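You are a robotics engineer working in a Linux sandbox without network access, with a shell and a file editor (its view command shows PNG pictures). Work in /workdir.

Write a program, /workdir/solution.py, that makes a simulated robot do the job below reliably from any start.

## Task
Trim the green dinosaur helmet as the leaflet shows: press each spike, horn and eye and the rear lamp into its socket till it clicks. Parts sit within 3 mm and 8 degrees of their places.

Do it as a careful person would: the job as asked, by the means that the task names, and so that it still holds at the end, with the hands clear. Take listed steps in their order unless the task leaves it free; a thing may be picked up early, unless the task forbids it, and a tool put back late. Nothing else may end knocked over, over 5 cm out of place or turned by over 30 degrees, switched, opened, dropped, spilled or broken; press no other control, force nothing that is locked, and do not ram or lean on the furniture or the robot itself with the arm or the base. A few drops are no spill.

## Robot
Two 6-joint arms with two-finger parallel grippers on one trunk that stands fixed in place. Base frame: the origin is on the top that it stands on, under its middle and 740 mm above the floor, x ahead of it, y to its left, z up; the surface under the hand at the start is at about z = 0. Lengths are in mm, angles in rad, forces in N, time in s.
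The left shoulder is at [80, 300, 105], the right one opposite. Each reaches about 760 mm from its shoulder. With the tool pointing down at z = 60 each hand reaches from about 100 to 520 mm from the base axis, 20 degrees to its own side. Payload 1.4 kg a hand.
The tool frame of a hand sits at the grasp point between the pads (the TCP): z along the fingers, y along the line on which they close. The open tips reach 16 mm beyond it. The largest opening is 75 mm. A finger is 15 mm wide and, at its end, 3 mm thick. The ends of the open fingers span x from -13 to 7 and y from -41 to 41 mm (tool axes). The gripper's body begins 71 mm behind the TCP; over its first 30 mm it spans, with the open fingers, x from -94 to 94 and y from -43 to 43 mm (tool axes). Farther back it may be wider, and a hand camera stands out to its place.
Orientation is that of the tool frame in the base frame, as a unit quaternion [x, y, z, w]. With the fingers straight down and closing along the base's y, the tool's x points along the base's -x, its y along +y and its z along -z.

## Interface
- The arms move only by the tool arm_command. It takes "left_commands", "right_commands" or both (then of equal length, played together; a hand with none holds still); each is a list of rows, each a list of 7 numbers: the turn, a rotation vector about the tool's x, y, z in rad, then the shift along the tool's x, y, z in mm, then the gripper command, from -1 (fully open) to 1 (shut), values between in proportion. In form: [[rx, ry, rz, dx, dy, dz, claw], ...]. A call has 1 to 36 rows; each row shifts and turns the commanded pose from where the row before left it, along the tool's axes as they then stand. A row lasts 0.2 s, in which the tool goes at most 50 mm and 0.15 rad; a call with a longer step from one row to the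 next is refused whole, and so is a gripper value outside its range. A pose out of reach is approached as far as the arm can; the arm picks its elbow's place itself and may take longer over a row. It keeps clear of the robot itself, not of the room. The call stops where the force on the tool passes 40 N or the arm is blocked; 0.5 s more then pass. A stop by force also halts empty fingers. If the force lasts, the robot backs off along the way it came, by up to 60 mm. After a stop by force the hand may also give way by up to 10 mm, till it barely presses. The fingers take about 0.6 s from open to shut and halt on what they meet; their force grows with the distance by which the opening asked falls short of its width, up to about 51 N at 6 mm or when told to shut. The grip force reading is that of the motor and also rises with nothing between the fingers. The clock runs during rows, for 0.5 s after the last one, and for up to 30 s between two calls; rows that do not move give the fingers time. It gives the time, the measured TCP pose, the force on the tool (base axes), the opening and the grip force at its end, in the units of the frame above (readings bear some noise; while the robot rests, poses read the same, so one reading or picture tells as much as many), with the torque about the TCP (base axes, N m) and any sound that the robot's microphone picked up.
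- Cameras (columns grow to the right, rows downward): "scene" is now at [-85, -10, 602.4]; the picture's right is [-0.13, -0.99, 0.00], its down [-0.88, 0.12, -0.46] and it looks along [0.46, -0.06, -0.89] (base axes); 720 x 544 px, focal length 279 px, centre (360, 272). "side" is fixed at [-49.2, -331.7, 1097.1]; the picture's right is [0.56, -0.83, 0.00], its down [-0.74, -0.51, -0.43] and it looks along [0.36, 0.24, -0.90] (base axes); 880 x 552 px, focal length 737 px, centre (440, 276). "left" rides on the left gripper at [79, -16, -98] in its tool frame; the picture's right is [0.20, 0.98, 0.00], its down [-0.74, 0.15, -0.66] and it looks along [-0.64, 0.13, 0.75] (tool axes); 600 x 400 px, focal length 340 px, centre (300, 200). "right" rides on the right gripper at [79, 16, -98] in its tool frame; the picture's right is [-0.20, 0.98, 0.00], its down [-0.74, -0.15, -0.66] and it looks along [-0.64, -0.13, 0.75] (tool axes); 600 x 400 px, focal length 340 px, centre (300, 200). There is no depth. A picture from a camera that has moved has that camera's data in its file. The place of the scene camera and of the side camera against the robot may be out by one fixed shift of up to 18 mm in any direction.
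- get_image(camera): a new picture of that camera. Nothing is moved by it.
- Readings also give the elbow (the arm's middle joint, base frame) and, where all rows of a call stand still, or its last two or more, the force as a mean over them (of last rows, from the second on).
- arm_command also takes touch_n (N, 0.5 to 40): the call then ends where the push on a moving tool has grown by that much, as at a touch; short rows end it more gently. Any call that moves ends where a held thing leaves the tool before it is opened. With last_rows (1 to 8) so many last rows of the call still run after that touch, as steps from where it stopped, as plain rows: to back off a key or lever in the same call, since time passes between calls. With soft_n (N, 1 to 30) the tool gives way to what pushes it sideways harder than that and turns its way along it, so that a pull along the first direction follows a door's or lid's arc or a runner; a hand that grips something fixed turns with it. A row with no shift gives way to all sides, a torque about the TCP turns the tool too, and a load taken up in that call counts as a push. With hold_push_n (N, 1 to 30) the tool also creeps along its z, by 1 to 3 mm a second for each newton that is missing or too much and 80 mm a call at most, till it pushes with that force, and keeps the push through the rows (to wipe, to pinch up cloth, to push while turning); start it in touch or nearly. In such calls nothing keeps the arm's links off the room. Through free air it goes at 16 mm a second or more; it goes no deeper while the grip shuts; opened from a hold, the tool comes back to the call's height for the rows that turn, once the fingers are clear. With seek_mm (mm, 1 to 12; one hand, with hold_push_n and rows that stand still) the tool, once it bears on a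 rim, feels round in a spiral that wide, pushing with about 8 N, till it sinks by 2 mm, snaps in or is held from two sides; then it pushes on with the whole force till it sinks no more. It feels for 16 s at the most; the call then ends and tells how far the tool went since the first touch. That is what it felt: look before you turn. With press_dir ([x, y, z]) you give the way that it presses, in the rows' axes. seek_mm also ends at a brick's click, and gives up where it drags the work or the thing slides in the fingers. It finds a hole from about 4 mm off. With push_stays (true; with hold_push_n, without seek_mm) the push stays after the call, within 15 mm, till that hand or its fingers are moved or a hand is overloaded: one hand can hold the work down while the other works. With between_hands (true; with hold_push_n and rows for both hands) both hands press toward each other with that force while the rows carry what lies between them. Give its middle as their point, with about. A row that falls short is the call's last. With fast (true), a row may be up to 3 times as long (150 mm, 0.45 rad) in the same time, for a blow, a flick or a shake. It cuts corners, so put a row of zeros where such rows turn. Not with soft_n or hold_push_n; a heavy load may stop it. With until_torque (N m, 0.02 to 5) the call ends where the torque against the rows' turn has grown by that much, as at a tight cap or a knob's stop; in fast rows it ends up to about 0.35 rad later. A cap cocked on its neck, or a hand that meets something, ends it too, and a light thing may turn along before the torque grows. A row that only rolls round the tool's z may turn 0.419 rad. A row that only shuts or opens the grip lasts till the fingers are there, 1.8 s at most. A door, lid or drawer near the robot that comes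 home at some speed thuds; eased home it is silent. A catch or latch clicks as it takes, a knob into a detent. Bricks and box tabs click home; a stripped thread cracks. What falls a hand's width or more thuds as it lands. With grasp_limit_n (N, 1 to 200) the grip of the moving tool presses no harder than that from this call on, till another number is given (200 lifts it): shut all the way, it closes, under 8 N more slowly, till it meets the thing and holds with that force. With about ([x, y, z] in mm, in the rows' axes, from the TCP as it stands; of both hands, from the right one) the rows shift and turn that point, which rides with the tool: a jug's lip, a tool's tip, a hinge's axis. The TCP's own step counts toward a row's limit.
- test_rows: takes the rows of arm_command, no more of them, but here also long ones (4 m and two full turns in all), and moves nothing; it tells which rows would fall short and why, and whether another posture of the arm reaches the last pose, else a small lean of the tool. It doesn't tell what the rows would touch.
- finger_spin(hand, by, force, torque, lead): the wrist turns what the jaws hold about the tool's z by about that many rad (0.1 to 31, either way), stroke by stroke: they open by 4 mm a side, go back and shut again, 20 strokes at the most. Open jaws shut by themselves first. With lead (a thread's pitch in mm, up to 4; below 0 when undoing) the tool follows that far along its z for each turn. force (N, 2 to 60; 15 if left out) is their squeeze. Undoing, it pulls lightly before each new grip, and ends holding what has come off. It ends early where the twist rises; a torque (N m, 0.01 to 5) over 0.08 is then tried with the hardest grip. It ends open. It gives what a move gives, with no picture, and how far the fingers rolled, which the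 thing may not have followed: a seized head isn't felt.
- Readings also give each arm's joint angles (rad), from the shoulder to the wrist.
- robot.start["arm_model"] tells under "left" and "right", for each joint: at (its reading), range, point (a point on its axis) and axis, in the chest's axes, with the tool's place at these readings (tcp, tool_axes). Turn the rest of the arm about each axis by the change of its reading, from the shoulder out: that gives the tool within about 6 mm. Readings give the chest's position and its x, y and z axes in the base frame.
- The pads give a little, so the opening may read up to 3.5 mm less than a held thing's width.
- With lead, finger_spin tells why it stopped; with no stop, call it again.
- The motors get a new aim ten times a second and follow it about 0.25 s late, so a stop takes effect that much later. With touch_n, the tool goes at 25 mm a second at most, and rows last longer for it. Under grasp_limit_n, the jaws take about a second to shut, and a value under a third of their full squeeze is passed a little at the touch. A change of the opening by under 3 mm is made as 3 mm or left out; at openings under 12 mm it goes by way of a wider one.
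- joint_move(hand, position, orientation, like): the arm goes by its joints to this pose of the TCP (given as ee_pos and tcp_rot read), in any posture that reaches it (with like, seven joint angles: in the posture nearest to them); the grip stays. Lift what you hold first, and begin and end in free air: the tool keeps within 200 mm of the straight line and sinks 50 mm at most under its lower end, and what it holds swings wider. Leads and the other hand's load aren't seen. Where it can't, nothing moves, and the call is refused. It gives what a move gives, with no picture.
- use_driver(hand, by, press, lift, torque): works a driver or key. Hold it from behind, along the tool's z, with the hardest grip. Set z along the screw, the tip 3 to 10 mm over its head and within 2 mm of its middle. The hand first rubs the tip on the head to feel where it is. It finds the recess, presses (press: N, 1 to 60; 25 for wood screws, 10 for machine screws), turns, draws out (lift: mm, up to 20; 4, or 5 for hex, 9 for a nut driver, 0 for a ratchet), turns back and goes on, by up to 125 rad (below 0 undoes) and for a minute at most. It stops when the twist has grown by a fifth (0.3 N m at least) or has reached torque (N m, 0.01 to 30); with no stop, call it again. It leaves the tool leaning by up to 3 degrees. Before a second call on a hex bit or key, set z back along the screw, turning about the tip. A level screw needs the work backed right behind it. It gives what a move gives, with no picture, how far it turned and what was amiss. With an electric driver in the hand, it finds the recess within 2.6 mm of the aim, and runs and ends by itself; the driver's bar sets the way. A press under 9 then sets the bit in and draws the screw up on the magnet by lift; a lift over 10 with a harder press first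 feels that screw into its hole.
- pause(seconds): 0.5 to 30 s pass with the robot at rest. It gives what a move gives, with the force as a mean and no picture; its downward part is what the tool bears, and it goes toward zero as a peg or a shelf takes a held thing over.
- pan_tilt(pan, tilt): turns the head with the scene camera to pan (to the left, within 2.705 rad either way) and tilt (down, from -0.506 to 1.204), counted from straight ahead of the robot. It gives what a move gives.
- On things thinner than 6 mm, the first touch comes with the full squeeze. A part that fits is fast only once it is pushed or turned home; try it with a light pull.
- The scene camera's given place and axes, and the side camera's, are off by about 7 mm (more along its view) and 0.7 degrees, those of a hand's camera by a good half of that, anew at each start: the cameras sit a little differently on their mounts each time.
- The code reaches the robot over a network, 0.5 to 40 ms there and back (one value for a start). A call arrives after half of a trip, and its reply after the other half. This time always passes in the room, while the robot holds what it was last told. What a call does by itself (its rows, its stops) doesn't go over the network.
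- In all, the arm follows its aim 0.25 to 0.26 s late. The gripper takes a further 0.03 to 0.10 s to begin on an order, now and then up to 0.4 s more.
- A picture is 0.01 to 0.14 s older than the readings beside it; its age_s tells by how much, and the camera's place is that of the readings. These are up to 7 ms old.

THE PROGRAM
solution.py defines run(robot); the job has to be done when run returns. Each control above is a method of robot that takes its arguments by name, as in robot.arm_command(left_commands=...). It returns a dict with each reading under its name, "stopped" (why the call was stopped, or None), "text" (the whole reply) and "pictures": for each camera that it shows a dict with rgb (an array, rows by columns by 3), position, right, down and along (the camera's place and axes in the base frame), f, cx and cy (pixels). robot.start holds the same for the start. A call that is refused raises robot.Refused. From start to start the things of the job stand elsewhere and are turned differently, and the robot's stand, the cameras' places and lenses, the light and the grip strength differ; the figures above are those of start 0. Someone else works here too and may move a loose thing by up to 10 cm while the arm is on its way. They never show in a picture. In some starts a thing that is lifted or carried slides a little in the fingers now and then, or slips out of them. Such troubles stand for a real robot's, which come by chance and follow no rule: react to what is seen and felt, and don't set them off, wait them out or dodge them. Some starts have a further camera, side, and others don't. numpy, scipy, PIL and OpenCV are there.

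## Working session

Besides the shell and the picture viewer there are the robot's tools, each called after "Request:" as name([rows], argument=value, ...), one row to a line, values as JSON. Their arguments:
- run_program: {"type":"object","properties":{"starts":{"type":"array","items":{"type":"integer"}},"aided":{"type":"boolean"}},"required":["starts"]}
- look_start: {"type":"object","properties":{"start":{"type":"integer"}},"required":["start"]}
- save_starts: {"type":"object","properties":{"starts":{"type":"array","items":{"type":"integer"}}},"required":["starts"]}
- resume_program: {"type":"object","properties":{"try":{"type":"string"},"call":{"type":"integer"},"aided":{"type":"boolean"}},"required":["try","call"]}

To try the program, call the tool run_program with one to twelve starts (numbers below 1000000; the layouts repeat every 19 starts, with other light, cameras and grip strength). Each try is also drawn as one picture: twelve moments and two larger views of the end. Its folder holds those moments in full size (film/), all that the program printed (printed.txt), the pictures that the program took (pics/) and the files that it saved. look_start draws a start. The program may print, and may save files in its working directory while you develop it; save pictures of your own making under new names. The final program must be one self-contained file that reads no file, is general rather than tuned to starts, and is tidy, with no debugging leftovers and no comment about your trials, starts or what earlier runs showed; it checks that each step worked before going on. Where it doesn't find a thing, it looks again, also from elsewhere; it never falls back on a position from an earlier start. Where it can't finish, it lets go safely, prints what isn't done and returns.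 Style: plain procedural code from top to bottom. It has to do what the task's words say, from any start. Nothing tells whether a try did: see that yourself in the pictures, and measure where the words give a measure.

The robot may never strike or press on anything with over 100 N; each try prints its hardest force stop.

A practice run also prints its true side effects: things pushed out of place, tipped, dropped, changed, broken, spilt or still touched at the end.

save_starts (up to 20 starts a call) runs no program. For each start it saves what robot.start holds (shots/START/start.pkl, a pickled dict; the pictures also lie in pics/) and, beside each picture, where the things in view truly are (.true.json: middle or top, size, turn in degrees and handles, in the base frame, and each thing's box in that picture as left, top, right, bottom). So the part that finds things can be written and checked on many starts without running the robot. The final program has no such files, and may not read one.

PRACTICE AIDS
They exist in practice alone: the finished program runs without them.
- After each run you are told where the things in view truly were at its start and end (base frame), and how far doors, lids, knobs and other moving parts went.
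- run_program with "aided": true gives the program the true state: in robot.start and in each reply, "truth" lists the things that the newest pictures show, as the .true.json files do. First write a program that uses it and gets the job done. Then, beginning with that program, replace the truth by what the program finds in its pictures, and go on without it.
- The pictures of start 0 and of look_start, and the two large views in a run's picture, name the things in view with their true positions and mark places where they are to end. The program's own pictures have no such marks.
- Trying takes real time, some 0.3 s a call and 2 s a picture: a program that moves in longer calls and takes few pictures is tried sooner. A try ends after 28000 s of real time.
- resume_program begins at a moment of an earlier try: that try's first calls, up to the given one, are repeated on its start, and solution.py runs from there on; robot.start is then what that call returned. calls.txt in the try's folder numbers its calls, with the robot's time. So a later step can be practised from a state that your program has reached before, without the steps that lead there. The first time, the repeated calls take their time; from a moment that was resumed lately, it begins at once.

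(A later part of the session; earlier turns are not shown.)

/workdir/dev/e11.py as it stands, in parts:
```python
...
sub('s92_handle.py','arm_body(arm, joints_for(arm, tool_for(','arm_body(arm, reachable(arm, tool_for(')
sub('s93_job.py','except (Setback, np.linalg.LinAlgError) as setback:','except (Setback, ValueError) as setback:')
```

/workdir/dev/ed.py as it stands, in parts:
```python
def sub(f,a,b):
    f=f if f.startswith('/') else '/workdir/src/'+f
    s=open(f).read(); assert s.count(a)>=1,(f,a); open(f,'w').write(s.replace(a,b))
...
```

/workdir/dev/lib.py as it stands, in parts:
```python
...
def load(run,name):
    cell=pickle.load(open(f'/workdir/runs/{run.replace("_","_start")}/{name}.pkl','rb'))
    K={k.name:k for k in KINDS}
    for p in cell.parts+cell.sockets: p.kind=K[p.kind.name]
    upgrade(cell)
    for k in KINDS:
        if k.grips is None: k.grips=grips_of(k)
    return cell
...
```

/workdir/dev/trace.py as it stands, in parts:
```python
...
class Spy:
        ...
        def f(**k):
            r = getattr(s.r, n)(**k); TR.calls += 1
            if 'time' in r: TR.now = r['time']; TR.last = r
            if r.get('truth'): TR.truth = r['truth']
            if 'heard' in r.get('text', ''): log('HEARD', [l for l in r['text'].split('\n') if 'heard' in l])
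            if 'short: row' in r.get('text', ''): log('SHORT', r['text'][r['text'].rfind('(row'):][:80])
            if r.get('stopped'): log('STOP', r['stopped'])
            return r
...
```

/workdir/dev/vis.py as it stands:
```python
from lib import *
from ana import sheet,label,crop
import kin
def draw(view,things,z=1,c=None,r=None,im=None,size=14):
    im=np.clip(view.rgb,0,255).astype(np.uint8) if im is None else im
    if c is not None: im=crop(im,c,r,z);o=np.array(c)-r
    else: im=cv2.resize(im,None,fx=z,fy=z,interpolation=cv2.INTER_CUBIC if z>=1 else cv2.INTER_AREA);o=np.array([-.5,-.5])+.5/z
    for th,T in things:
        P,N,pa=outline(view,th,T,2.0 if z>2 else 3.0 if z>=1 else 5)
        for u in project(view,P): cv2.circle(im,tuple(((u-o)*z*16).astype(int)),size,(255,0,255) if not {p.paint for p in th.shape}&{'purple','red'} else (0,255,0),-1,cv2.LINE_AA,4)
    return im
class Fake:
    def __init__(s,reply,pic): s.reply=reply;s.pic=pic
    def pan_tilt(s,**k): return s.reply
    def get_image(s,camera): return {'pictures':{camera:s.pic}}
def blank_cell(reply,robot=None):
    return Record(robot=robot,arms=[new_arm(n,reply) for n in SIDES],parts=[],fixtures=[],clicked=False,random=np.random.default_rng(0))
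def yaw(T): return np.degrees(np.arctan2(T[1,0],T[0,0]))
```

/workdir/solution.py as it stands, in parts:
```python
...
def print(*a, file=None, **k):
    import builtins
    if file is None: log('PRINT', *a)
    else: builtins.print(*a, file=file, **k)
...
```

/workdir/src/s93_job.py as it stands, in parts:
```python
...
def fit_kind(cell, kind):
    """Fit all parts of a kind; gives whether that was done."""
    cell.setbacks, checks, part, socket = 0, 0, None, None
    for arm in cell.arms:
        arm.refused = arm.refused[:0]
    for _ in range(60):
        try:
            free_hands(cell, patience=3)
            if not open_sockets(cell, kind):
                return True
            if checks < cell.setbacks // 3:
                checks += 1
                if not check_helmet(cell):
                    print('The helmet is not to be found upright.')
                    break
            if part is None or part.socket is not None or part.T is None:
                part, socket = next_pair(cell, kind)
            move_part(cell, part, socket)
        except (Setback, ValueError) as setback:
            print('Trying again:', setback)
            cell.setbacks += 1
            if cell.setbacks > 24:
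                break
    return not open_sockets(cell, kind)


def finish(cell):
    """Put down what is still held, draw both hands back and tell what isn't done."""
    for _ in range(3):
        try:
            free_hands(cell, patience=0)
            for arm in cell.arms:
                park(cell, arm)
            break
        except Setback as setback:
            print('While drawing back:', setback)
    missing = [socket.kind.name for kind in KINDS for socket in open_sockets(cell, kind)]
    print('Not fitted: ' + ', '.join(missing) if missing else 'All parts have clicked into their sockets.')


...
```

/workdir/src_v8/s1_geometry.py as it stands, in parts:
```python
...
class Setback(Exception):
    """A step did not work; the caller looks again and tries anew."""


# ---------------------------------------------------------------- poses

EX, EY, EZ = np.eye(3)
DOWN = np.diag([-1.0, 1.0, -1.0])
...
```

```bash
cd /workdir/dev; cat > e16.py <<'E'
from ed import *
sub('s1_geometry.py','''    """A step did not work; the caller looks again and tries anew."""
''','''    """A step did not work; the caller looks again and tries anew."""


# A fit or a pose that can't be computed raises a ValueError, which is dealt with like any other setback.
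SETBACKS = (Setback, ValueError)
''')
sub('s93_job.py','except (Setback, ValueError) as setback:','except SETBACKS as setback:')
sub('s93_job.py','except Setback as setback:','except SETBACKS as setback:')
sub('s91_parts.py','''        except Setback as setback:
            print('Looking again:', setback)''','''        except SETBACKS as setback:
            print('Looking again:', setback)''')
E
python e16.py; cd ..; cp -r src src_v9; dev/build.sh; cp solution.py good_v9.py; python dev/undef.py solution.py | grep -v "shadows\|{None}"; diff good_v8.py solution.py
```

```text
2361 solution.py
undefined set()
unused {'run'}
long []
20a21,24
> # A fit or a pose that can't be computed raises a ValueError, which is dealt with like any other setback.
> SETBACKS = (Setback, ValueError)
> 
> 
355,356c359,361
< ROBOT_STAND += [solid(points + (60, 300 * side, 0)) for side in (1, -1)
<                 for points in (box((-42, -104, 0), (42, 104, 56)), turned((48, 0), (56, 135)))]
---
> ROBOT_STAND += [solid(turned((48, 0), (56, 135)) + (60, 300 * side, 0)) for side in (1, -1)]
> # The plates under the arms are flat and hide nothing, but the robot keeps its hands out of the space over them.
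> OVER_PLATES = [solid(box((-42, -104, 0), (42, 104, 56)) + (60, 300 * side, 0)) for side in (1, -1)]
480c485,486
<     return [thing for thing in cell.fixtures + cell.parts if thing is not without and thing.T is not None]
---
>     things = cell.fixtures + cell.parts + [body(OVER_PLATES, np.eye(4))]
>     return [thing for thing in things if thing is not without and thing.T is not None]
509c515
< ROOM, HEADROOM = 16.0, 42.0
---
> ROOM, HEADROOM, STRETCHED = 16.0, 42.0, 0.6
576a583,590
> def reachable(arm, T):
>     """As joints_for, for poses that the arm has to reach."""
>     q = joints_for(arm, T)
>     if np.isnan(q).any():
>         raise Setback('a pose is out of reach')
>     return q
> 
> 
708c722
<     path = path[np.cumsum(~(path[:, 2] > min(path[0, 2] - 0.01, 0.6))) == 0]
---
>     path = path[np.cumsum(~(path[:, 2] > min(path[0, 2] - 0.01, STRETCHED))) == 0]
781c795
<     check_reach(cell, arm, np.r_[path, [joints_for(arm, shifted(goal, -onward * up))]])
---
>     check_reach(cell, arm, np.r_[path, [reachable(arm, shifted(goal, -onward * up))]])
807c821
< PITCHES = np.radians(np.r_[np.arange(-60, 91, 5), np.arange(100, 300, 10)])
---
> PITCHES = np.radians(np.r_[np.arange(-60, 86, 5), 87.5, np.arange(90, 300, 10)])
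886c900,901
<     stand = clearance(*arm_balls(arm, q, hand_balls(arm.side, 40.0)), [body(ROBOT_STAND, np.eye(4))], 25.0, -np.inf)
---
>     robot = body(ROBOT_STAND + OVER_PLATES, np.eye(4))
>     stand = clearance(*arm_balls(arm, q, hand_balls(arm.side, 40.0)), [robot], 25.0, -np.inf)
922c937
<         cost += 1.5 * np.maximum(1 - slack / 0.2, 0) ** 2
---
>         cost += 1.5 * np.maximum(1 - slack / 0.2, 0) ** 2 + 6 * np.maximum(STRETCHED + 0.2 - q[keep, 1, 2], 0)
1804c1819
<         except Setback as setback:
---
>         except SETBACKS as setback:
1824,1827c1839
<     path = joints_for(arm, nudged(T, np.linspace(0, 1, 9)[1:, None] * step_between(T, goal)))
<     if np.isnan(path).any():
<         raise Setback('a pose is out of reach')
<     follow(cell, arm, path, pace, free)
---
>     follow(cell, arm, reachable(arm, nudged(T, np.linspace(0, 1, 9)[1:, None] * step_between(T, goal))), pace, free)
2001,2002c2013,2020
<     """Tool pose that brings the end of the peg to that place in the frame of its goal."""
<     return goal @ pose(p=place + PEG * EZ) @ inv(arm.in_hand)
---
>     """Tool pose that brings the end of the peg to that place in the frame of its goal.
> 
>     Where the arm would be stretched, the part leans by a few degrees.
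>     """
>     leans = (np.linspace(0, 0.06, 5)[:, None, None] * AROUND).reshape(-1, 3)
>     tools = goal @ pose(rot(leans), place) @ pose(p=PEG * EZ) @ inv(arm.in_hand)
>     elbows = np.nan_to_num(inverse(arm, tools)[:, 2])
>     return tools[np.argmax(np.minimum(elbows, STRETCHED) - norm(leans))]
2012c2030
<     blockers = surroundings(cell, arm.held) + list(arm_in_sight(arm, joints_for(arm, tool)))
---
>     blockers = surroundings(cell, arm.held) + list(arm_in_sight(arm, reachable(arm, tool)))
2016c2034
<     seated = arm_body(arm, joints_for(arm, tool_for(arm, goal, -PEG * EZ)), 35.0)
---
>     seated = arm_body(arm, reachable(arm, tool_for(arm, goal, -PEG * EZ)), 35.0)
2308c2326
<         except (Setback, np.linalg.LinAlgError) as setback:
---
>         except SETBACKS as setback:
2324c2342
<         except Setback as setback:
---
>         except SETBACKS as setback:
2341c2359
<     except Setback as setback:
---
>     except SETBACKS as setback:
```

Request:
run_program(starts=[200,201,202,203,204,205,206,207,208,209,210,211])

```text
start 200: the program ran to its end; ended at 1786 s after 1099 calls; force stops 0; side effects: none; picture: runs/034_start200/film.png
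truly, at the start (base frame, mm): small spike middle [373.0, 191.0, 6.0], turned -41.0 degrees; tall spike middle [408.0, -20.0, 33.0], turned -90.0 degrees; tall spike middle [333.0, -560.0, 33.0], turned -90.0 degrees; medium spike middle [246.0, 153.0, 6.0], turned 33.0 degrees; small spike middle [344.0, -359.0, 6.0], turned 169.0 degrees; dinosaur horn middle [433.0, 172.0, 25.0], turned 27.0 degrees; dinosaur horn middle [199.0, -541.0, 25.0], turned -168.0 degrees; dinosaur eye middle [459.0, -8.0, 16.0], turned -28.0 degrees; dinosaur eye middle [146.0, -279.0, 16.0], turned 39.0 degrees; rear lamp middle [165.0, 193.0, 15.0], turned 59.0 degrees; dinosaur helmet middle [370.0, -220.0, 78.0], turned -90.0 degrees; leaflet middle [639.0, -467.0, 133.0], turned -101.0 degrees
truly, at the end (base frame, mm): small spike middle [439.0, -223.0, 130.0], turned -91.0 degrees; medium spike middle [409.0, -222.0, 147.0], turned -92.0 degrees; tall spike middle [375.0, -221.0, 157.0], turned -91.0 degrees; tall spike middle [339.0, -221.0, 154.0], turned -91.0 degrees; medium spike middle [307.0, -220.0, 138.0], turned -91.0 degrees; small spike middle [281.0, -220.0, 116.0], turned 89.0 degrees; dinosaur horn middle [330.0, -165.0, 133.0], turned -97.0 degrees; dinosaur horn middle [328.0, -276.0, 133.0], turned 179.0 degrees; dinosaur eye middle [280.0, -264.0, 93.0], turned -115.0 degrees; dinosaur eye middle [281.0, -175.0, 93.0], turned 25.0 degrees; rear lamp middle [465.0, -223.0, 103.0], turned 89.0 degrees; dinosaur helmet middle [369.0, -221.0, 78.0], turned -91.0 degrees; leaflet middle [639.0, -467.0, 133.0], turned -101.0 degrees
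While pressing: the left arm was stopped: stopped in row 6 (left hand): the arm was blocked; the commanded pose is now the measured one
Trying again: something holds the left arm back
All parts have clicked into their sockets.

start 201: the program ran to its end; ended at 2134 s after 1289 calls; force stops 0; side effects: none; picture: runs/034_start201/film.png
truly, at the start (base frame, mm): small spike middle [180.0, 35.0, 6.0], turned -38.0 degrees; medium spike middle [406.0, -313.0, 6.0], turned -144.0 degrees; tall spike middle [358.0, 30.0, 33.0], turned -90.0 degrees; tall spike middle [283.0, -510.0, 33.0], turned -90.0 degrees; medium spike middle [450.0, 113.0, 6.0], turned 100.0 degrees; small spike middle [348.0, -614.0, 6.0], turned -165.0 degrees; dinosaur horn middle [319.0, -22.0, 25.0], turned 122.0 degrees; dinosaur horn middle [141.0, -286.0, 25.0], turned -152.0 degrees; dinosaur eye middle [219.0, 230.0, 16.0], turned -64.0 degrees; dinosaur eye middle [222.0, -593.0, 16.0], turned 54.0 degrees; rear lamp middle [256.0, -30.0, 11.0], turned -2.0 degrees; dinosaur helmet middle [320.0, -170.0, 78.0], turned -90.0 degrees; leaflet middle [593.0, -465.0, 133.0], turned -96.0 degrees
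truly, at the end (base frame, mm): small spike middle [388.0, -168.0, 130.0], turned -89.0 degrees; medium spike middle [359.0, -168.0, 147.0], turned -89.0 degrees; tall spike middle [288.0, -170.0, 154.0], turned -89.0 degrees; tall spike middle [324.0, -169.0, 157.0], turned -89.0 degrees; medium spike middle [257.0, -171.0, 138.0], turned -89.0 degrees; small spike middle [231.0, -171.0, 116.0], turned 92.0 degrees; dinosaur horn middle [280.0, -225.0, 133.0], turned 100.0 degrees; dinosaur horn middle [277.0, -115.0, 133.0], turned 33.0 degrees; dinosaur eye middle [229.0, -127.0, 93.0], turned 146.0 degrees; dinosaur eye middle [231.0, -216.0, 93.0], turned -112.0 degrees; rear lamp middle [414.0, -167.0, 103.0], turned -89.0 degrees; leaflet middle [593.0, -465.0, 133.0], turned -96.0 degrees
Trying again: the small spike is not where it was
Trying again: a place is out of sight of both hands
Trying again: the fingers do not get down beside the horn
Trying again: the eye is not where it was
Trying again: the peg did not find its hole
All parts have clicked into their sockets.

start 202: the program ran to its end; ended at 1659 s after 1029 calls; force stops 0; side effects: none; picture: runs/034_start202/film.png
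truly, at the start (base frame, mm): small spike middle [409.0, 21.0, 6.0], turned -15.0 degrees; medium spike middle [458.0, -317.0, 6.0], turned -88.0 degrees; tall spike middle [408.0, 80.0, 33.0], turned -90.0 degrees; tall spike middle [333.0, -460.0, 33.0], turned -90.0 degrees; medium spike middle [354.0, 304.0, 6.0], turned -4.0 degrees; small spike middle [477.0, -484.0, 6.0], turned -116.0 degrees; dinosaur horn middle [504.0, 169.0, 9.0], turned -90.0 degrees; dinosaur horn middle [183.0, -404.0, 25.0], turned 20.0 degrees; dinosaur eye middle [454.0, 276.0, 13.0], turned -35.0 degrees; dinosaur eye middle [484.0, -381.0, 16.0], turned 55.0 degrees; rear lamp middle [271.0, 80.0, 15.0], turned -135.0 degrees; leaflet middle [649.0, -293.0, 133.0], turned -99.0 degrees; dinosaur helmet middle [370.0, -120.0, 78.0], turned -90.0 degrees
truly, at the end (base frame, mm): small spike middle [438.0, -123.0, 130.0], turned -91.0 degrees; medium spike middle [307.0, -119.0, 138.0], turned 88.0 degrees; tall spike middle [374.0, -121.0, 157.0], turned -92.0 degrees; tall spike middle [339.0, -120.0, 154.0], turned -92.0 degrees; medium spike middle [409.0, -122.0, 147.0], turned -92.0 degrees; small spike middle [281.0, -118.0, 116.0], turned -91.0 degrees; dinosaur horn middle [330.0, -65.0, 133.0], turned -52.0 degrees; dinosaur horn middle [327.0, -175.0, 133.0], turned 141.0 degrees; dinosaur eye middle [281.0, -74.0, 93.0], turned -159.0 degrees; dinosaur eye middle [278.0, -163.0, 93.0], turned -57.0 degrees; rear lamp middle [464.0, -124.0, 103.0], turned 88.0 degrees
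Trying again: the fingers do not get down beside the medium spike
Trying again: the lamp is not where it was
All parts have clicked into their sockets.

start 203: the program ran to its end; ended at 1567 s after 908 calls; force stops 0; side effects: none; picture: runs/034_start203/film.png
truly, at the start (base frame, mm): small spike middle [190.0, 58.0, 6.0], turned 55.0 degrees; medium spike middle [472.0, -539.0, 6.0], turned -167.0 degrees; tall spike middle [408.0, 80.0, 33.0], turned -90.0 degrees; tall spike middle [333.0, -460.0, 33.0], turned -90.0 degrees; medium spike middle [206.0, 202.0, 6.0], turned 58.0 degrees; small spike middle [479.0, -427.0, 6.0], turned 8.0 degrees; dinosaur horn middle [392.0, 304.0, 9.0], turned -180.0 degrees; dinosaur horn middle [358.0, -267.0, 9.0], turned 122.0 degrees; dinosaur eye middle [461.0, 181.0, 16.0], turned -29.0 degrees; dinosaur eye middle [333.0, -255.0, 16.0], turned -99.0 degrees; rear lamp middle [121.0, 99.0, 15.0], turned 3.0 degrees; dinosaur helmet middle [370.0, -120.0, 78.0], turned -90.0 degrees; leaflet middle [651.0, -454.0, 133.0], turned -99.0 degrees
truly, at the end (base frame, mm): small spike middle [282.0, -120.0, 116.0], turned -91.0 degrees; medium spike middle [308.0, -120.0, 138.0], turned -90.0 degrees; tall spike middle [376.0, -121.0, 157.0], turned -91.0 degrees; tall spike middle [340.0, -120.0, 154.0], turned -91.0 degrees; medium spike middle [410.0, -121.0, 147.0], turned -91.0 degrees; small spike middle [440.0, -121.0, 130.0], turned -90.0 degrees; dinosaur horn middle [331.0, -65.0, 133.0], turned 88.0 degrees; dinosaur horn middle [354.0, -262.0, 9.0], turned 134.0 degrees; dinosaur eye middle [484.0, 178.0, 13.0], turned -113.0 degrees; dinosaur eye middle [332.0, -254.0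, 16.0], turned -99.0 degrees; rear lamp middle [121.0, 99.0, 15.0], turned 3.0 degrees; leaflet middle [651.0, -454.0, 133.0], turned -99.0 degrees
Trying again: the right arm was stopped: stopped in row 8 (right hand): the held thing left the tool; the commanded pose is now the measured one
Trying again: the medium spike is not where it was
Trying again: the medium spike is not where it was
Trying again: the horn is not where it was
Trying again: no way to grip or to push the horn
Trying again: no way to grip or to push the horn
Trying again: no way to grip or to push the horn
Trying again: no way to grip or to push the horn
Trying again: no way to grip or to push the horn
Trying again: no way to grip or to push the horn
Trying again: no way to grip or to push the horn
Trying again: no way to grip or to push the horn
Trying again: no way to grip or to push the horn
Trying again: no way to grip or to push the horn
Trying again: no way to grip or to push the horn
Trying again: no way to grip or to push the horn
Trying again: no way to grip or to push the horn
Trying again: no way to grip or to push the horn
Trying again: no way to grip or to push the horn
Trying again: no way to grip or to push the horn
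Trying again: no way to grip or to push the horn
Trying again: no way to grip or to push the horn
Trying again: no way to grip or to push the horn
Trying again: no way to grip or to push the horn
Trying again: no way to grip or to push the horn
Trying again: no way to grip or to push the horn
Trying again: no way to grip or to push the horn
Trying again: no way to grip or to push the horn
Not fitted: horn, eye, eye, lamp

start 204: the program ran to its end; ended at 2514 s after 1434 calls; force stops 0; side effects: none; picture: runs/034_start204/film.png
truly, at the start (base frame, mm): small spike middle [219.0, 163.0, 6.0], turned -49.0 degrees; medium spike middle [208.0, -563.0, 6.0], turned 115.0 degrees; tall spike middle [408.0, 80.0, 33.0], turned -90.0 degrees; tall spike middle [333.0, -460.0, 33.0], turned -90.0 degrees; medium spike middle [562.0, 25.0, 6.0], turned -110.0 degrees; small spike middle [430.0, -542.0, 6.0], turned 175.0 degrees; dinosaur horn middle [488.0, 198.0, 25.0], turned -105.0 degrees; dinosaur horn middle [491.0, -364.0, 9.0], turned 88.0 degrees; dinosaur eye middle [286.0, 217.0, 16.0], turned 84.0 degrees; dinosaur eye middle [261.0, -318.0, 13.0], turned 166.0 degrees; rear lamp middle [181.0, 3.0, 15.0], turned -175.0 degrees; dinosaur helmet middle [370.0, -120.0, 78.0], turned -90.0 degrees; leaflet middle [612.0, -480.0, 133.0], turned -104.0 degrees
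truly, at the end (base frame, mm): small spike middle [439.0, -125.0, 130.0], turned -93.0 degrees; medium spike middle [307.0, -118.0, 138.0], turned 87.0 degrees; tall spike middle [375.0, -121.0, 157.0], turned -93.0 degrees; tall spike middle [339.0, -119.0, 154.0], turned -93.0 degrees; medium spike middle [409.0, -123.0, 147.0], turned -92.0 degrees; small spike middle [281.0, -116.0, 116.0], turned -93.0 degrees; dinosaur horn middle [332.0, -64.0, 133.0], turned 114.0 degrees; dinosaur horn middle [326.0, -174.0, 133.0], turned 126.0 degrees; dinosaur eye middle [278.0, -161.0, 93.0], turned -90.0 degrees; dinosaur eye middle [283.0, -72.0, 93.0], turned -134.0 degrees; rear lamp middle [464.0, -126.0, 103.0], turned 88.0 degrees; leaflet middle [614.0, -481.0, 133.0], turned -103.0 degrees
Trying again: the fingers do not get down beside the medium spike
Trying again: something holds the right arm back
Trying again: the right arm fell short
Trying again: the lamp is not where it was
Trying again: the lamp is not where it was
Trying again: the lamp is not where it was
Trying again: the lamp is not where it was
Trying again: no way to grip or to push the lamp
Trying again: the lamp is not where it was
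Trying again: the lamp is not where it was
Trying again: the lamp is not where it was
Trying again: the lamp is not where it was
Trying again: the lamp is not where it was
Trying again: no way to grip or to push the lamp
Trying again: the lamp is not where it was
All parts have clicked into their sockets.

start 205: the program ran to its end; ended at 1722 s after 1121 calls; force stops 0; side effects: none; picture: runs/034_start205/film.png
truly, at the start (base frame, mm): small spike middle [486.0, 151.0, 6.0], turned -15.0 degrees; medium spike middle [258.0, -372.0, 6.0], turned -92.0 degrees; tall spike middle [408.0, -20.0, 33.0], turned -90.0 degrees; tall spike middle [333.0, -560.0, 33.0], turned -90.0 degrees; medium spike middle [221.0, -54.0, 6.0], turned 59.0 degrees; small spike middle [476.0, -401.0, 6.0], turned -134.0 degrees; dinosaur horn middle [233.0, 115.0, 25.0], turned 138.0 degrees; dinosaur horn middle [214.0, -463.0, 25.0], turned -127.0 degrees; dinosaur eye middle [265.0, 39.0, 16.0], turned -142.0 degrees; dinosaur eye middle [315.0, -613.0, 16.0], turned -103.0 degrees; rear lamp middle [430.0, -80.0, 13.0], turned -147.0 degrees; dinosaur helmet middle [370.0, -220.0, 78.0], turned -90.0 degrees; leaflet middle [646.0, -521.0, 133.0], turned -99.0 degrees
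truly, at the end (base frame, mm): small spike middle [439.0, -221.0, 130.0], turned -90.0 degrees; medium spike middle [307.0, -220.0, 138.0], turned -90.0 degrees; tall spike middle [375.0, -220.0, 157.0], turned -91.0 degrees; tall spike middle [339.0, -220.0, 154.0], turned -91.0 degrees; medium spike middle [409.0, -221.0, 147.0], turned -91.0 degrees; small spike middle [281.0, -220.0, 116.0], turned 90.0 degrees; dinosaur horn middle [329.0, -165.0, 133.0], turned -110.0 degrees; dinosaur horn middle [329.0, -275.0, 133.0], turned -116.0 degrees; dinosaur eye middle [280.0, -264.0, 93.0], turned 85.0 degrees; dinosaur eye middle [281.0, -175.0, 93.0], turned 117.0 degrees; rear lamp middle [465.0, -221.0, 103.0], turned 90.0 degrees; dinosaur helmet middle [369.0, -220.0, 78.0], turned -90.0 degrees; leaflet middle [646.0, -521.0, 133.0], turned -99.0 degrees
While pressing: the left arm was stopped: stopped in row 6 (left hand): the arm was blocked; the commanded pose is now the measured one
All parts have clicked into their sockets.

start 206: the program ran to its end; ended at 2432 s after 1335 calls; force stops 0; side effects: none; picture: runs/034_start206/film.png
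truly, at the start (base frame, mm): small spike middle [209.0, 134.0, 6.0], turned -128.0 degrees; medium spike middle [271.0, -317.0, 6.0], turned -157.0 degrees; tall spike middle [408.0, 30.0, 33.0], turned -90.0 degrees; tall spike middle [333.0, -510.0, 33.0], turned -90.0 degrees; medium spike middle [485.0, 249.0, 6.0], turned -34.0 degrees; small spike middle [479.0, -360.0, 6.0], turned -140.0 degrees; dinosaur horn middle [245.0, 155.0, 9.0], turned 88.0 degrees; dinosaur horn middle [195.0, -514.0, 25.0], turned 8.0 degrees; dinosaur eye middle [254.0, 21.0, 16.0], turned -57.0 degrees; dinosaur eye middle [492.0, -524.0, 16.0], turned -35.0 degrees; rear lamp middle [529.0, 154.0, 15.0], turned 102.0 degrees; dinosaur helmet middle [370.0, -170.0, 78.0], turned -90.0 degrees; leaflet middle [629.0, -449.0, 133.0], turned -93.0 degrees
truly, at the end (base frame, mm): small spike middle [439.0, -170.0, 130.0], turned 90.0 degrees; medium spike middle [409.0, -170.0, 147.0], turned -90.0 degrees; tall spike middle [339.0, -170.0, 154.0], turned -90.0 degrees; tall spike middle [375.0, -170.0, 157.0], turned -89.0 degrees; medium spike middle [307.0, -170.0, 138.0], turned 90.0 degrees; small spike middle [281.0, -169.0, 116.0], turned -90.0 degrees; dinosaur horn middle [329.0, -115.0, 133.0], turned -2.0 degrees; dinosaur horn middle [329.0, -225.0, 133.0], turned -3.0 degrees; dinosaur eye middle [280.0, -214.0, 93.0], turned 68.0 degrees; dinosaur eye middle [281.0, -125.0, 93.0], turned 72.0 degrees; rear lamp middle [465.0, -170.0, 103.0], turned 89.0 degrees; leaflet middle [629.0, -449.0, 133.0], turned -93.0 degrees
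Trying again: the small spike is not where it was
Trying again: the small spike is not where it was
Trying again: the right arm was stopped: stopped in row 2 (right hand): the held thing left the tool; the commanded pose is now the measured one
Trying again: the left arm was stopped: stopped in row 20 (left hand): the held thing left the tool; the commanded pose is now the measured one
Trying again: the right arm was stopped: stopped in row 3 (right hand): the held thing left the tool; the commanded pose is now the measured one
Trying again: the right arm fell short
Trying again: the right arm was stopped: stopped in row 3 (right hand): the held thing left the tool; the commanded pose is now the measured one
Trying again: the fingers do not get down beside the eye
Trying again: the lamp is not where it was
Trying again: something holds the left arm back
All parts have clicked into their sockets.

start 207: the program ran to its end; ended at 1585 s after 1038 calls; force stops 0; side effects: none; picture: runs/034_start207/film.png
truly, at the start (base frame, mm): small spike middle [213.0, 167.0, 6.0], turned -129.0 degrees; medium spike middle [228.0, -300.0, 13.0], turned 93.0 degrees; tall spike middle [408.0, 80.0, 33.0], turned -90.0 degrees; tall spike middle [333.0, -460.0, 33.0], turned -90.0 degrees; medium spike middle [239.0, 240.0, 6.0], turned -16.0 degrees; small spike middle [407.0, -543.0, 6.0], turned 58.0 degrees; dinosaur horn middle [493.0, 191.0, 25.0], turned 108.0 degrees; dinosaur horn middle [416.0, -264.0, 14.0], turned -7.0 degrees; dinosaur eye middle [252.0, 65.0, 16.0], turned -98.0 degrees; dinosaur eye middle [483.0, -297.0, 16.0], turned -6.0 degrees; rear lamp middle [414.0, 275.0, 13.0], turned 110.0 degrees; leaflet middle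 [635.0, -437.0, 133.0], turned -96.0 degrees; dinosaur helmet middle [370.0, -120.0, 78.0], turned -90.0 degrees
truly, at the end (base frame, mm): small spike middle [283.0, -117.0, 116.0], turned -92.0 degrees; medium spike middle [411.0, -121.0, 147.0], turned 88.0 degrees; tall spike middle [377.0, -120.0, 157.0], turned -93.0 degrees; tall spike middle [341.0, -119.0, 154.0], turned 88.0 degrees; medium spike middle [309.0, -118.0, 138.0], turned 89.0 degrees; small spike middle [441.0, -122.0, 130.0], turned -91.0 degrees; dinosaur horn middle [117.0, 355.0, 9.0], turned 120.0 degrees; dinosaur horn middle [329.0, -174.0, 133.0], turned 7.0 degrees; dinosaur eye middle [250.0, 74.0, 16.0], turned -76.0 degrees; dinosaur eye middle [483.0, -297.0, 16.0], turned -6.0 degrees; rear lamp middle [414.0, 275.0, 13.0], turned 110.0 degrees; leaflet middle [635.0, -437.0, 133.0], turned -96.0 degrees
Trying again: the right arm was stopped: stopped in row 7 (right hand): the held thing left the tool; the commanded pose is now the measured one
Trying again: the horn has left its socket
Trying again: the left arm would fall short
Trying again: the left arm would fall short
Trying again: the left arm would fall short
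Trying again: the left arm fell short
Trying again: the left arm fell short
Trying again: the left arm fell short
Trying again: the left arm fell short
Trying again: the left arm fell short
Trying again: the left arm fell short
Trying again: the left arm fell short
Trying again: the left arm fell short
Trying again: the left arm fell short
Trying again: the left arm fell short
Trying again: the left arm fell short
Trying again: the left arm fell short
Trying again: the left arm fell short
Trying again: the left arm fell short
Trying again: the left arm fell short
Trying again: the left arm fell short
Trying again: the left arm fell short
Trying again: the left arm fell short
Trying again: the left arm fell short
Trying again: the left arm fell short
Trying again: the left arm fell short
While drawing back: the left arm fell short
While drawing back: the left arm fell short
While drawing back: the left arm fell short
Not fitted: horn, eye, eye, lamp

start 208: the program ran to its end; ended at 1660 s after 1098 calls; force stops 0; side effects: none; picture: runs/034_start208/film.png
truly, at the start (base frame, mm): small spike middle [139.0, 110.0, 6.0], turned 84.0 degrees; medium spike middle [467.0, -388.0, 6.0], turned -95.0 degrees; tall spike middle [408.0, -20.0, 33.0], turned -90.0 degrees; tall spike middle [333.0, -560.0, 33.0], turned -90.0 degrees; medium spike middle [256.0, 59.0, 6.0], turned 32.0 degrees; small spike middle [245.0, -611.0, 6.0], turned -170.0 degrees; dinosaur horn middle [482.0, 202.0, 25.0], turned 7.0 degrees; dinosaur horn middle [207.0, -274.0, 25.0], turned 91.0 degrees; dinosaur eye middle [491.0, 61.0, 16.0], turned 3.0 degrees; dinosaur eye middle [376.0, -355.0, 16.0], turned -106.0 degrees; rear lamp middle [170.0,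 46.0, 15.0], turned 41.0 degrees; dinosaur helmet middle [370.0, -220.0, 78.0], turned -90.0 degrees; leaflet middle [618.0, -536.0, 133.0], turned -89.0 degrees
truly, at the end (base frame, mm): small spike middle [281.0, -219.0, 116.0], turned -90.0 degrees; medium spike middle [409.0, -221.0, 147.0], turned -92.0 degrees; tall spike middle [374.0, -221.0, 157.0], turned -91.0 degrees; tall spike middle [339.0, -220.0, 154.0], turned -91.0 degrees; medium spike middle [307.0, -220.0, 138.0], turned -91.0 degrees; small spike middle [438.0, -222.0, 130.0], turned -90.0 degrees; dinosaur horn middle [329.0, -165.0, 133.0], turned -115.0 degrees; dinosaur horn middle [328.0, -275.0, 133.0], turned -178.0 degrees; dinosaur eye middle [280.0, -175.0, 93.0], turned -128.0 degrees; dinosaur eye middle [279.0, -264.0, 93.0], turned 4.0 degrees; rear lamp middle [464.0, -222.0, 103.0], turned 90.0 degrees; leaflet middle [618.0, -536.0, 133.0], turned -89.0 degrees; dinosaur helmet middle [369.0, -221.0, 78.0], turned -91.0 degrees
Trying again: the left arm was stopped: stopped in row 16 (left hand): the held thing left the tool; the commanded pose is now the measured one
While pressing: the left arm was stopped: stopped in row 6 (left hand): the arm was blocked; the commanded pose is now the measured one
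All parts have clicked into their sockets.

start 209: the program ran to its end; ended at 1802 s after 1066 calls; force stops 0; side effects: none; picture: runs/034_start209/film.png
truly, at the start (base frame, mm): small spike middle [209.0, 52.0, 6.0], turned -146.0 degrees; medium spike middle [483.0, -426.0, 6.0], turned -139.0 degrees; tall spike middle [408.0, 80.0, 33.0], turned -90.0 degrees; tall spike middle [333.0, -460.0, 33.0], turned -90.0 degrees; medium spike middle [229.0, 168.0, 6.0], turned -156.0 degrees; small spike middle [349.0, -539.0, 6.0], turned -91.0 degrees; dinosaur horn middle [351.0, 320.0, 25.0], turned -135.0 degrees; dinosaur horn middle [396.0, -596.0, 9.0], turned 42.0 degrees; dinosaur eye middle [460.0, 160.0, 16.0], turned -68.0 degrees; dinosaur eye middle [198.0, -202.0, 16.0], turned 125.0 degrees; rear lamp middle [585.0, 2.0, 15.0], turned -62.0 degrees; dinosaur helmet middle [370.0, -120.0, 78.0], turned -90.0 degrees; leaflet middle [643.0, -367.0, 133.0], turned -96.0 degrees
truly, at the end (base frame, mm): small spike middle [281.0, -119.0, 116.0], turned -90.0 degrees; medium spike middle [307.0, -120.0, 138.0], turned 89.0 degrees; tall spike middle [374.0, -121.0, 157.0], turned -91.0 degrees; tall spike middle [338.0, -120.0, 154.0], turned -91.0 degrees; medium spike middle [409.0, -121.0, 147.0], turned -90.0 degrees; small spike middle [438.0, -122.0, 130.0], turned -91.0 degrees; dinosaur horn middle [329.0, -65.0, 133.0], turned -157.0 degrees; dinosaur horn middle [327.0, -175.0, 133.0], turned 43.0 degrees; dinosaur eye middle [280.0, -75.0, 93.0], turned -81.0 degrees; dinosaur eye middle [279.0, -164.0, 93.0], turned 86.0 degrees; rear lamp middle [464.0, -122.0, 103.0], turned -91.0 degrees
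Trying again: the small spike is not where it was
Trying again: the small spike is not where it was
Trying again: the left arm was stopped: stopped in row 3 (left hand): the held thing left the tool; the commanded pose is now the measured one
Trying again: something holds the right arm back
All parts have clicked into their sockets.

start 210: the program ran to its end; ended at 3520 s after 1733 calls; force stops 0; side effects: none; picture: runs/034_start210/film.png
truly, at the start (base frame, mm): small spike middle [190.0, 186.0, 6.0], turned 51.0 degrees; medium spike middle [131.0, -372.0, 6.0], turned 68.0 degrees; tall spike middle [408.0, 80.0, 33.0], turned -90.0 degrees; tall spike middle [333.0, -460.0, 33.0], turned -90.0 degrees; medium spike middle [397.0, 315.0, 6.0], turned 51.0 degrees; small spike middle [384.0, -267.0, 6.0], turned -121.0 degrees; dinosaur horn middle [456.0, 112.0, 25.0], turned -53.0 degrees; dinosaur horn middle [391.0, -546.0, 9.0], turned -179.0 degrees; dinosaur eye middle [542.0, -12.0, 16.0], turned 165.0 degrees; dinosaur eye middle [263.0, -559.0, 16.0], turned -43.0 degrees; rear lamp middle [115.0, -43.0, 15.0], turned -65.0 degrees; dinosaur helmet middle [370.0, -120.0, 78.0], turned -90.0 degrees; leaflet middle [630.0, -371.0, 133.0], turned -92.0 degrees
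truly, at the end (base frame, mm): small spike middle [441.0, -120.0, 130.0], turned -91.0 degrees; medium spike middle [411.0, -120.0, 147.0], turned -91.0 degrees; tall spike middle [377.0, -119.0, 157.0], turned -91.0 degrees; tall spike middle [341.0, -119.0, 154.0], turned -91.0 degrees; medium spike middle [309.0, -118.0, 138.0], turned -91.0 degrees; small spike middle [283.0, -118.0, 116.0], turned -91.0 degrees; dinosaur horn middle [652.0, 578.0, 10.0], turned 69.0 degrees; dinosaur horn middle [330.0, -173.0, 133.0], turned 139.0 degrees; dinosaur eye middle [542.0, -12.0, 16.0], turned 165.0 degrees; dinosaur eye middle [263.0, -559.0, 16.0], turned -43.0 degrees; rear lamp middle [115.0, -43.0, 15.0], turned -65.0 degrees; leaflet middle [630.0, -371.0, 133.0], turned -92.0 degrees
Trying again: the peg did not find its hole
Trying again: the peg did not find its hole
Trying again: the peg did not find its hole
Trying again: the left arm was stopped: stopped in row 7 (left hand): the held thing left the tool; the commanded pose is now the measured one
Trying again: the left arm was stopped: stopped in row 1 (left hand): the held thing left the tool; the commanded pose is now the measured one
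Trying again: the fingers do not get down beside the horn
Trying again: the horn is not where it was
Trying again: no free way for the left arm
Trying again: no free way for the right arm
Trying again: the horn is not where it was
Trying again: no loose horn was found
Trying again: no loose horn was found
Trying again: no free way for the left arm
Trying again: no free way for the right arm
Trying again: no free way for the left arm
Trying again: no free way for the right arm
Trying again: no free way for the right arm
Trying again: no free way for the left arm
Trying again: no free way for the right arm
Trying again: no free way for the right arm
Trying again: no free way for the right arm
Trying again: no free way for the right arm
Trying again: no free way for the right arm
Trying again: no free way for the right arm
Trying again: no free way for the right arm
Trying again: no free way for the right arm
Trying again: no free way for the right arm
Trying again: no free way for the right arm
Trying again: no free way for the right arm
Trying again: no free way for the right arm
Not fitted: horn, eye, eye, lamp

start 211: the program ran to its end; ended at 1325 s after 871 calls; force stops 0; side effects: none; picture: runs/034_start211/film.png
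truly, at the start (base frame, mm): small spike middle [249.0, 74.0, 6.0], turned -63.0 degrees; medium spike middle [161.0, -540.0, 6.0], turned -161.0 degrees; tall spike middle [408.0, 30.0, 33.0], turned -90.0 degrees; tall spike middle [333.0, -510.0, 33.0], turned -90.0 degrees; medium spike middle [153.0, -28.0, 6.0], turned -78.0 degrees; small spike middle [482.0, -360.0, 6.0], turned 32.0 degrees; dinosaur horn middle [459.0, -37.0, 25.0], turned 67.0 degrees; dinosaur horn middle [322.0, -304.0, 25.0], turned 46.0 degrees; dinosaur eye middle [237.0, 193.0, 16.0], turned -53.0 degrees; dinosaur eye middle [463.0, -463.0, 16.0], turned 20.0 degrees; rear lamp middle [504.0, 190.0, 15.0], turned -45.0 degrees; dinosaur helmet middle [370.0, -170.0, 78.0], turned -90.0 degrees; leaflet middle [615.0, -446.0, 133.0], turned -91.0 degrees
truly, at the end (base frame, mm): small spike middle [438.0, -170.0, 130.0], turned -89.0 degrees; medium spike middle [306.0, -170.0, 138.0], turned 90.0 degrees; tall spike middle [338.0, -170.0, 154.0], turned -91.0 degrees; tall spike middle [374.0, -170.0, 157.0], turned -90.0 degrees; medium spike middle [408.0, -170.0, 147.0], turned -90.0 degrees; small spike middle [280.0, -170.0, 116.0], turned 90.0 degrees; dinosaur horn middle [329.0, -115.0, 133.0], turned 125.0 degrees; dinosaur horn middle [328.0, -225.0, 133.0], turned 180.0 degrees; dinosaur eye middle [279.0, -214.0, 93.0], turned 21.0 degrees; dinosaur eye middle [280.0, -125.0, 93.0], turned -159.0 degrees; rear lamp middle [464.0, -171.0, 103.0], turned -90.0 degrees; leaflet middle [615.0, -446.0, 133.0], turned -91.0 degrees
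All parts have clicked into their sockets.
```

```bash
cd /workdir; ls runs/034_start203; cat dev/replay.py | head -50; tail -3 runs/034_start207/calls.txt; ls runs/034_start207/pics | wc -l
```

```text
calls.txt
film
film.png
pics
printed.txt
solution.py
from vis import *
def load_run(run,s):
    D=pickle.load(open(f'/workdir/runs/{run}_start{s}/log.pkl','rb'));return D
def pic_of(r):
    (c,p),=r['pictures'].items();return c,{**p,'rgb':cv2.imdecode(p['rgb'],1)}
if __name__=='__main__':
  for s in (5,11,18):
    D=load_run('010',s);r=[r for n,k,r in D['calls'] if 'time' in r][-1]
    print(s,r['left_joint angles'],r['right_joint angles'],r['right_ee_pos'])
def rebuild(run,s,upto=None):
    """Redo the finding and the calibration from a log; gives the cell and every shot by call number."""
    D=load_run(run,s);calls=D['calls'];first=[r for n,k,r in calls if 'time' in r][0]
    cell=blank_cell(first);shots={};state=first
    for i,(n,k,r) in enumerate(calls):
        if 'time' in r: state=r;note(cell,r)
        if n!='get_image': continue
        cam,p=pic_of(r);cell.robot=Fake(state,p)
        if cam=='scene':
            if not cell.fixtures: cell.scene=find_fixtures(cell)
            continue
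        shots[i]=take_shot(cell,cell.arms[cam=='right'])
        if len(shots)<=22 and (upto is None or i<upto): learn_from(cell,shots[i])
    calibrate(cell,4);cell.robot=None
    return cell,shots,D
1036 1583.1 s arm_command
1037 1583.9 s joint_move
1038 1584.6 s arm_command
516
```

View /workdir/runs/034_start207/film.png

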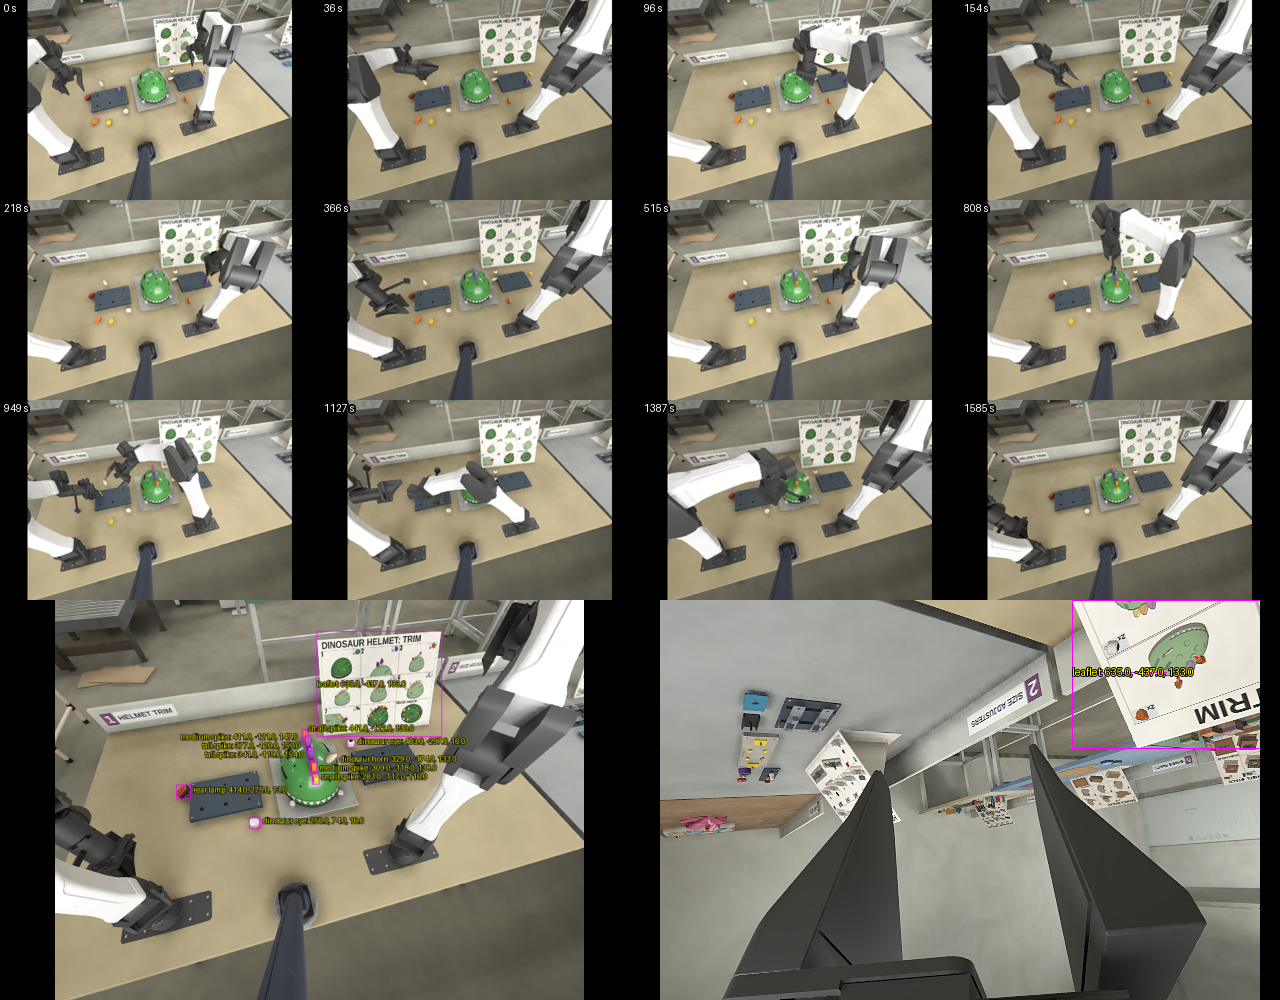

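```bash
cd /workdir; ls runs/034_start207/film; cat > dev/sheet.py <<'E'
import sys,glob,json,cv2,numpy as np
run,a,b,step=sys.argv[1],int(sys.argv[2]),int(sys.argv[3]),int(sys.argv[4])
d='/workdir/runs/'+run.replace('_','_start')
files=sorted([f for f in glob.glob(d+'/pics/*.png') if not f.split('/')[-1].startswith('000')],key=lambda f:int(f.split('/')[-1].split('_')[0]))
gi=[l.split() for l in open(d+'/calls.txt') if 'get_image' in l]
print(len(files),len(gi))
ims=[]
for k in range(a,min(b,len(files)),step):
    im=cv2.resize(cv2.imread(files[k]),(300,200),interpolation=cv2.INTER_AREA); j=json.load(open(files[k][:-3]+'json'))
    cv2.putText(im,f"{k} #{gi[k][0]} {gi[k][1]} {files[k].split('_')[-1][0]} {np.round(j['position']).astype(int).tolist()}",(2,194),0,0.42,(0,255,255),1); ims.append(im)
while len(ims)%6: ims.append(ims[0]*0)
cv2.imwrite('/workdir/v/a.jpg',np.vstack([np.hstack(ims[i:i+6]) for i in range(0,len(ims),6)]),[1,88])
E
grep -c get_image runs/034_start2{03,04,07,10}/calls.txt; grep -n "joint_move" runs/034_start210/calls.txt | tr '\n' ' '; tail -30 runs/034_start210/calls.txt | tr '\n' ';'
```

```text
00_0s.png
01_36s.png
02_96s.png
03_154s.png
04_218s.png
05_366s.png
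06_515s.png
07_808s.png
08_949s.png
09_1127s.png
10_1387s.png
11_1585s.png
runs/034_start203/calls.txt:238
runs/034_start204/calls.txt:383
runs/034_start207/calls.txt:254
runs/034_start210/calls.txt:470
1:1 1.3 s joint_move 3:3 6.0 s joint_move 909:909 1202.0 s joint_move 1152:1152 1661.7 s joint_move 1704 3377.4 s test_rows;1705 3381.1 s arm_command;1706 3383.3 s test_rows;1707 3391.1 s arm_command;1708 3394.7 s arm_command;1709 3394.7 s get_image;1710 3396.3 s arm_command;1711 3397.6 s test_rows;1712 3405.4 s arm_command;1713 3407.8 s arm_command;1714 3428.4 s test_rows;1715 3431.9 s arm_command;1716 3432.0 s get_image;1717 3433.0 s test_rows;1718 3436.6 s arm_command;1719 3456.2 s test_rows;1720 3459.7 s arm_command;1721 3459.8 s get_image;1722 3460.8 s test_rows;1723 3464.6 s arm_command;1724 3482.5 s test_rows;1725 3486.0 s arm_command;1726 3486.1 s get_image;1727 3487.3 s test_rows;1728 3491.1 s arm_command;1729 3511.2 s test_rows;1730 3514.7 s arm_command;1731 3514.8 s get_image;1732 3515.8 s test_rows;1733 3519.6 s arm_command;
```

View /workdir/runs/034_start210/film.png

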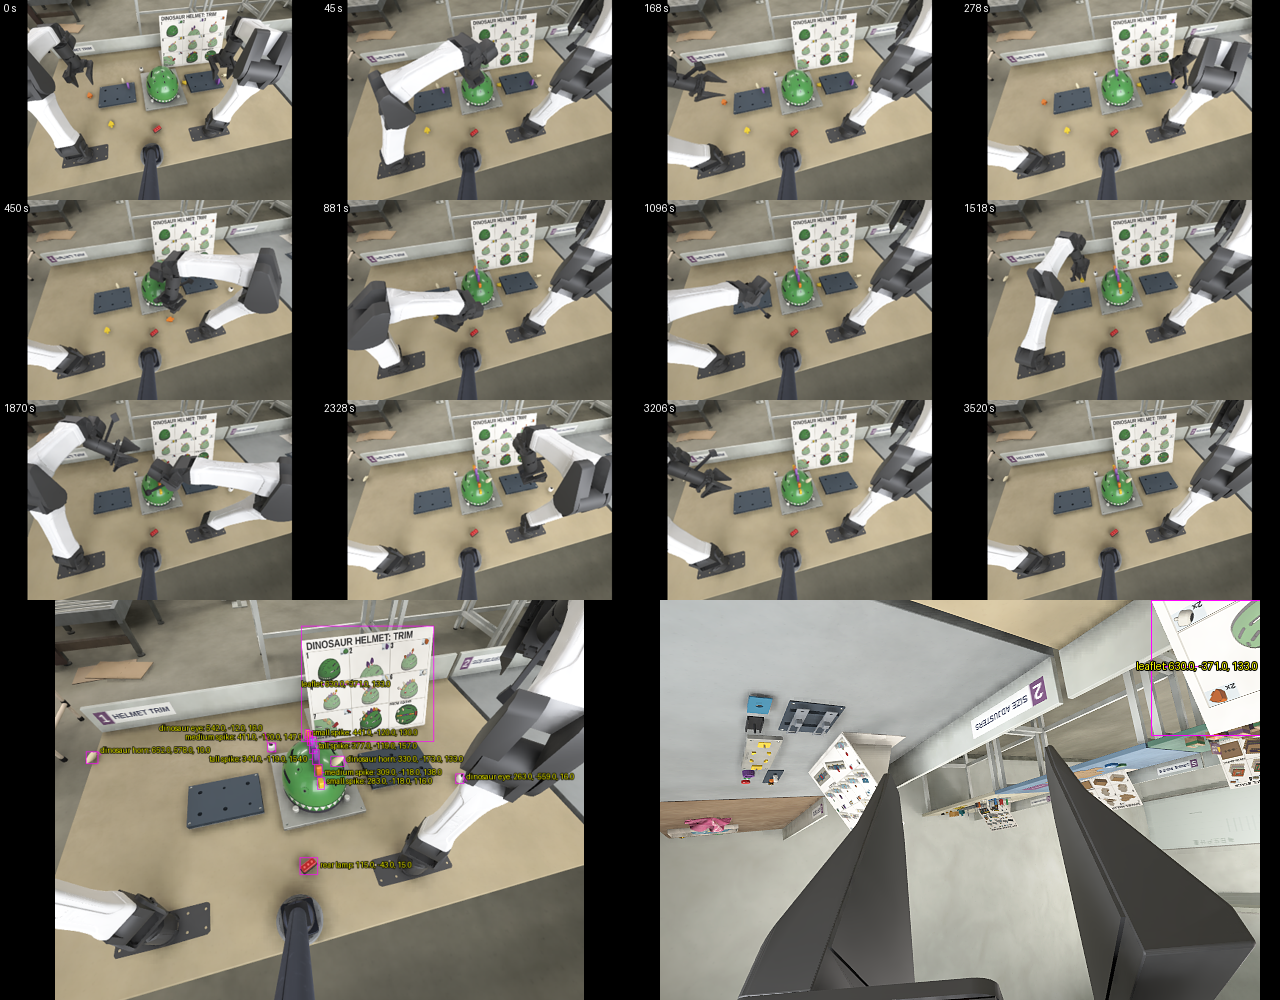

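```bash
cd /workdir; python dev/sheet.py 034_210 316 370 1
```

```text
470 470
```

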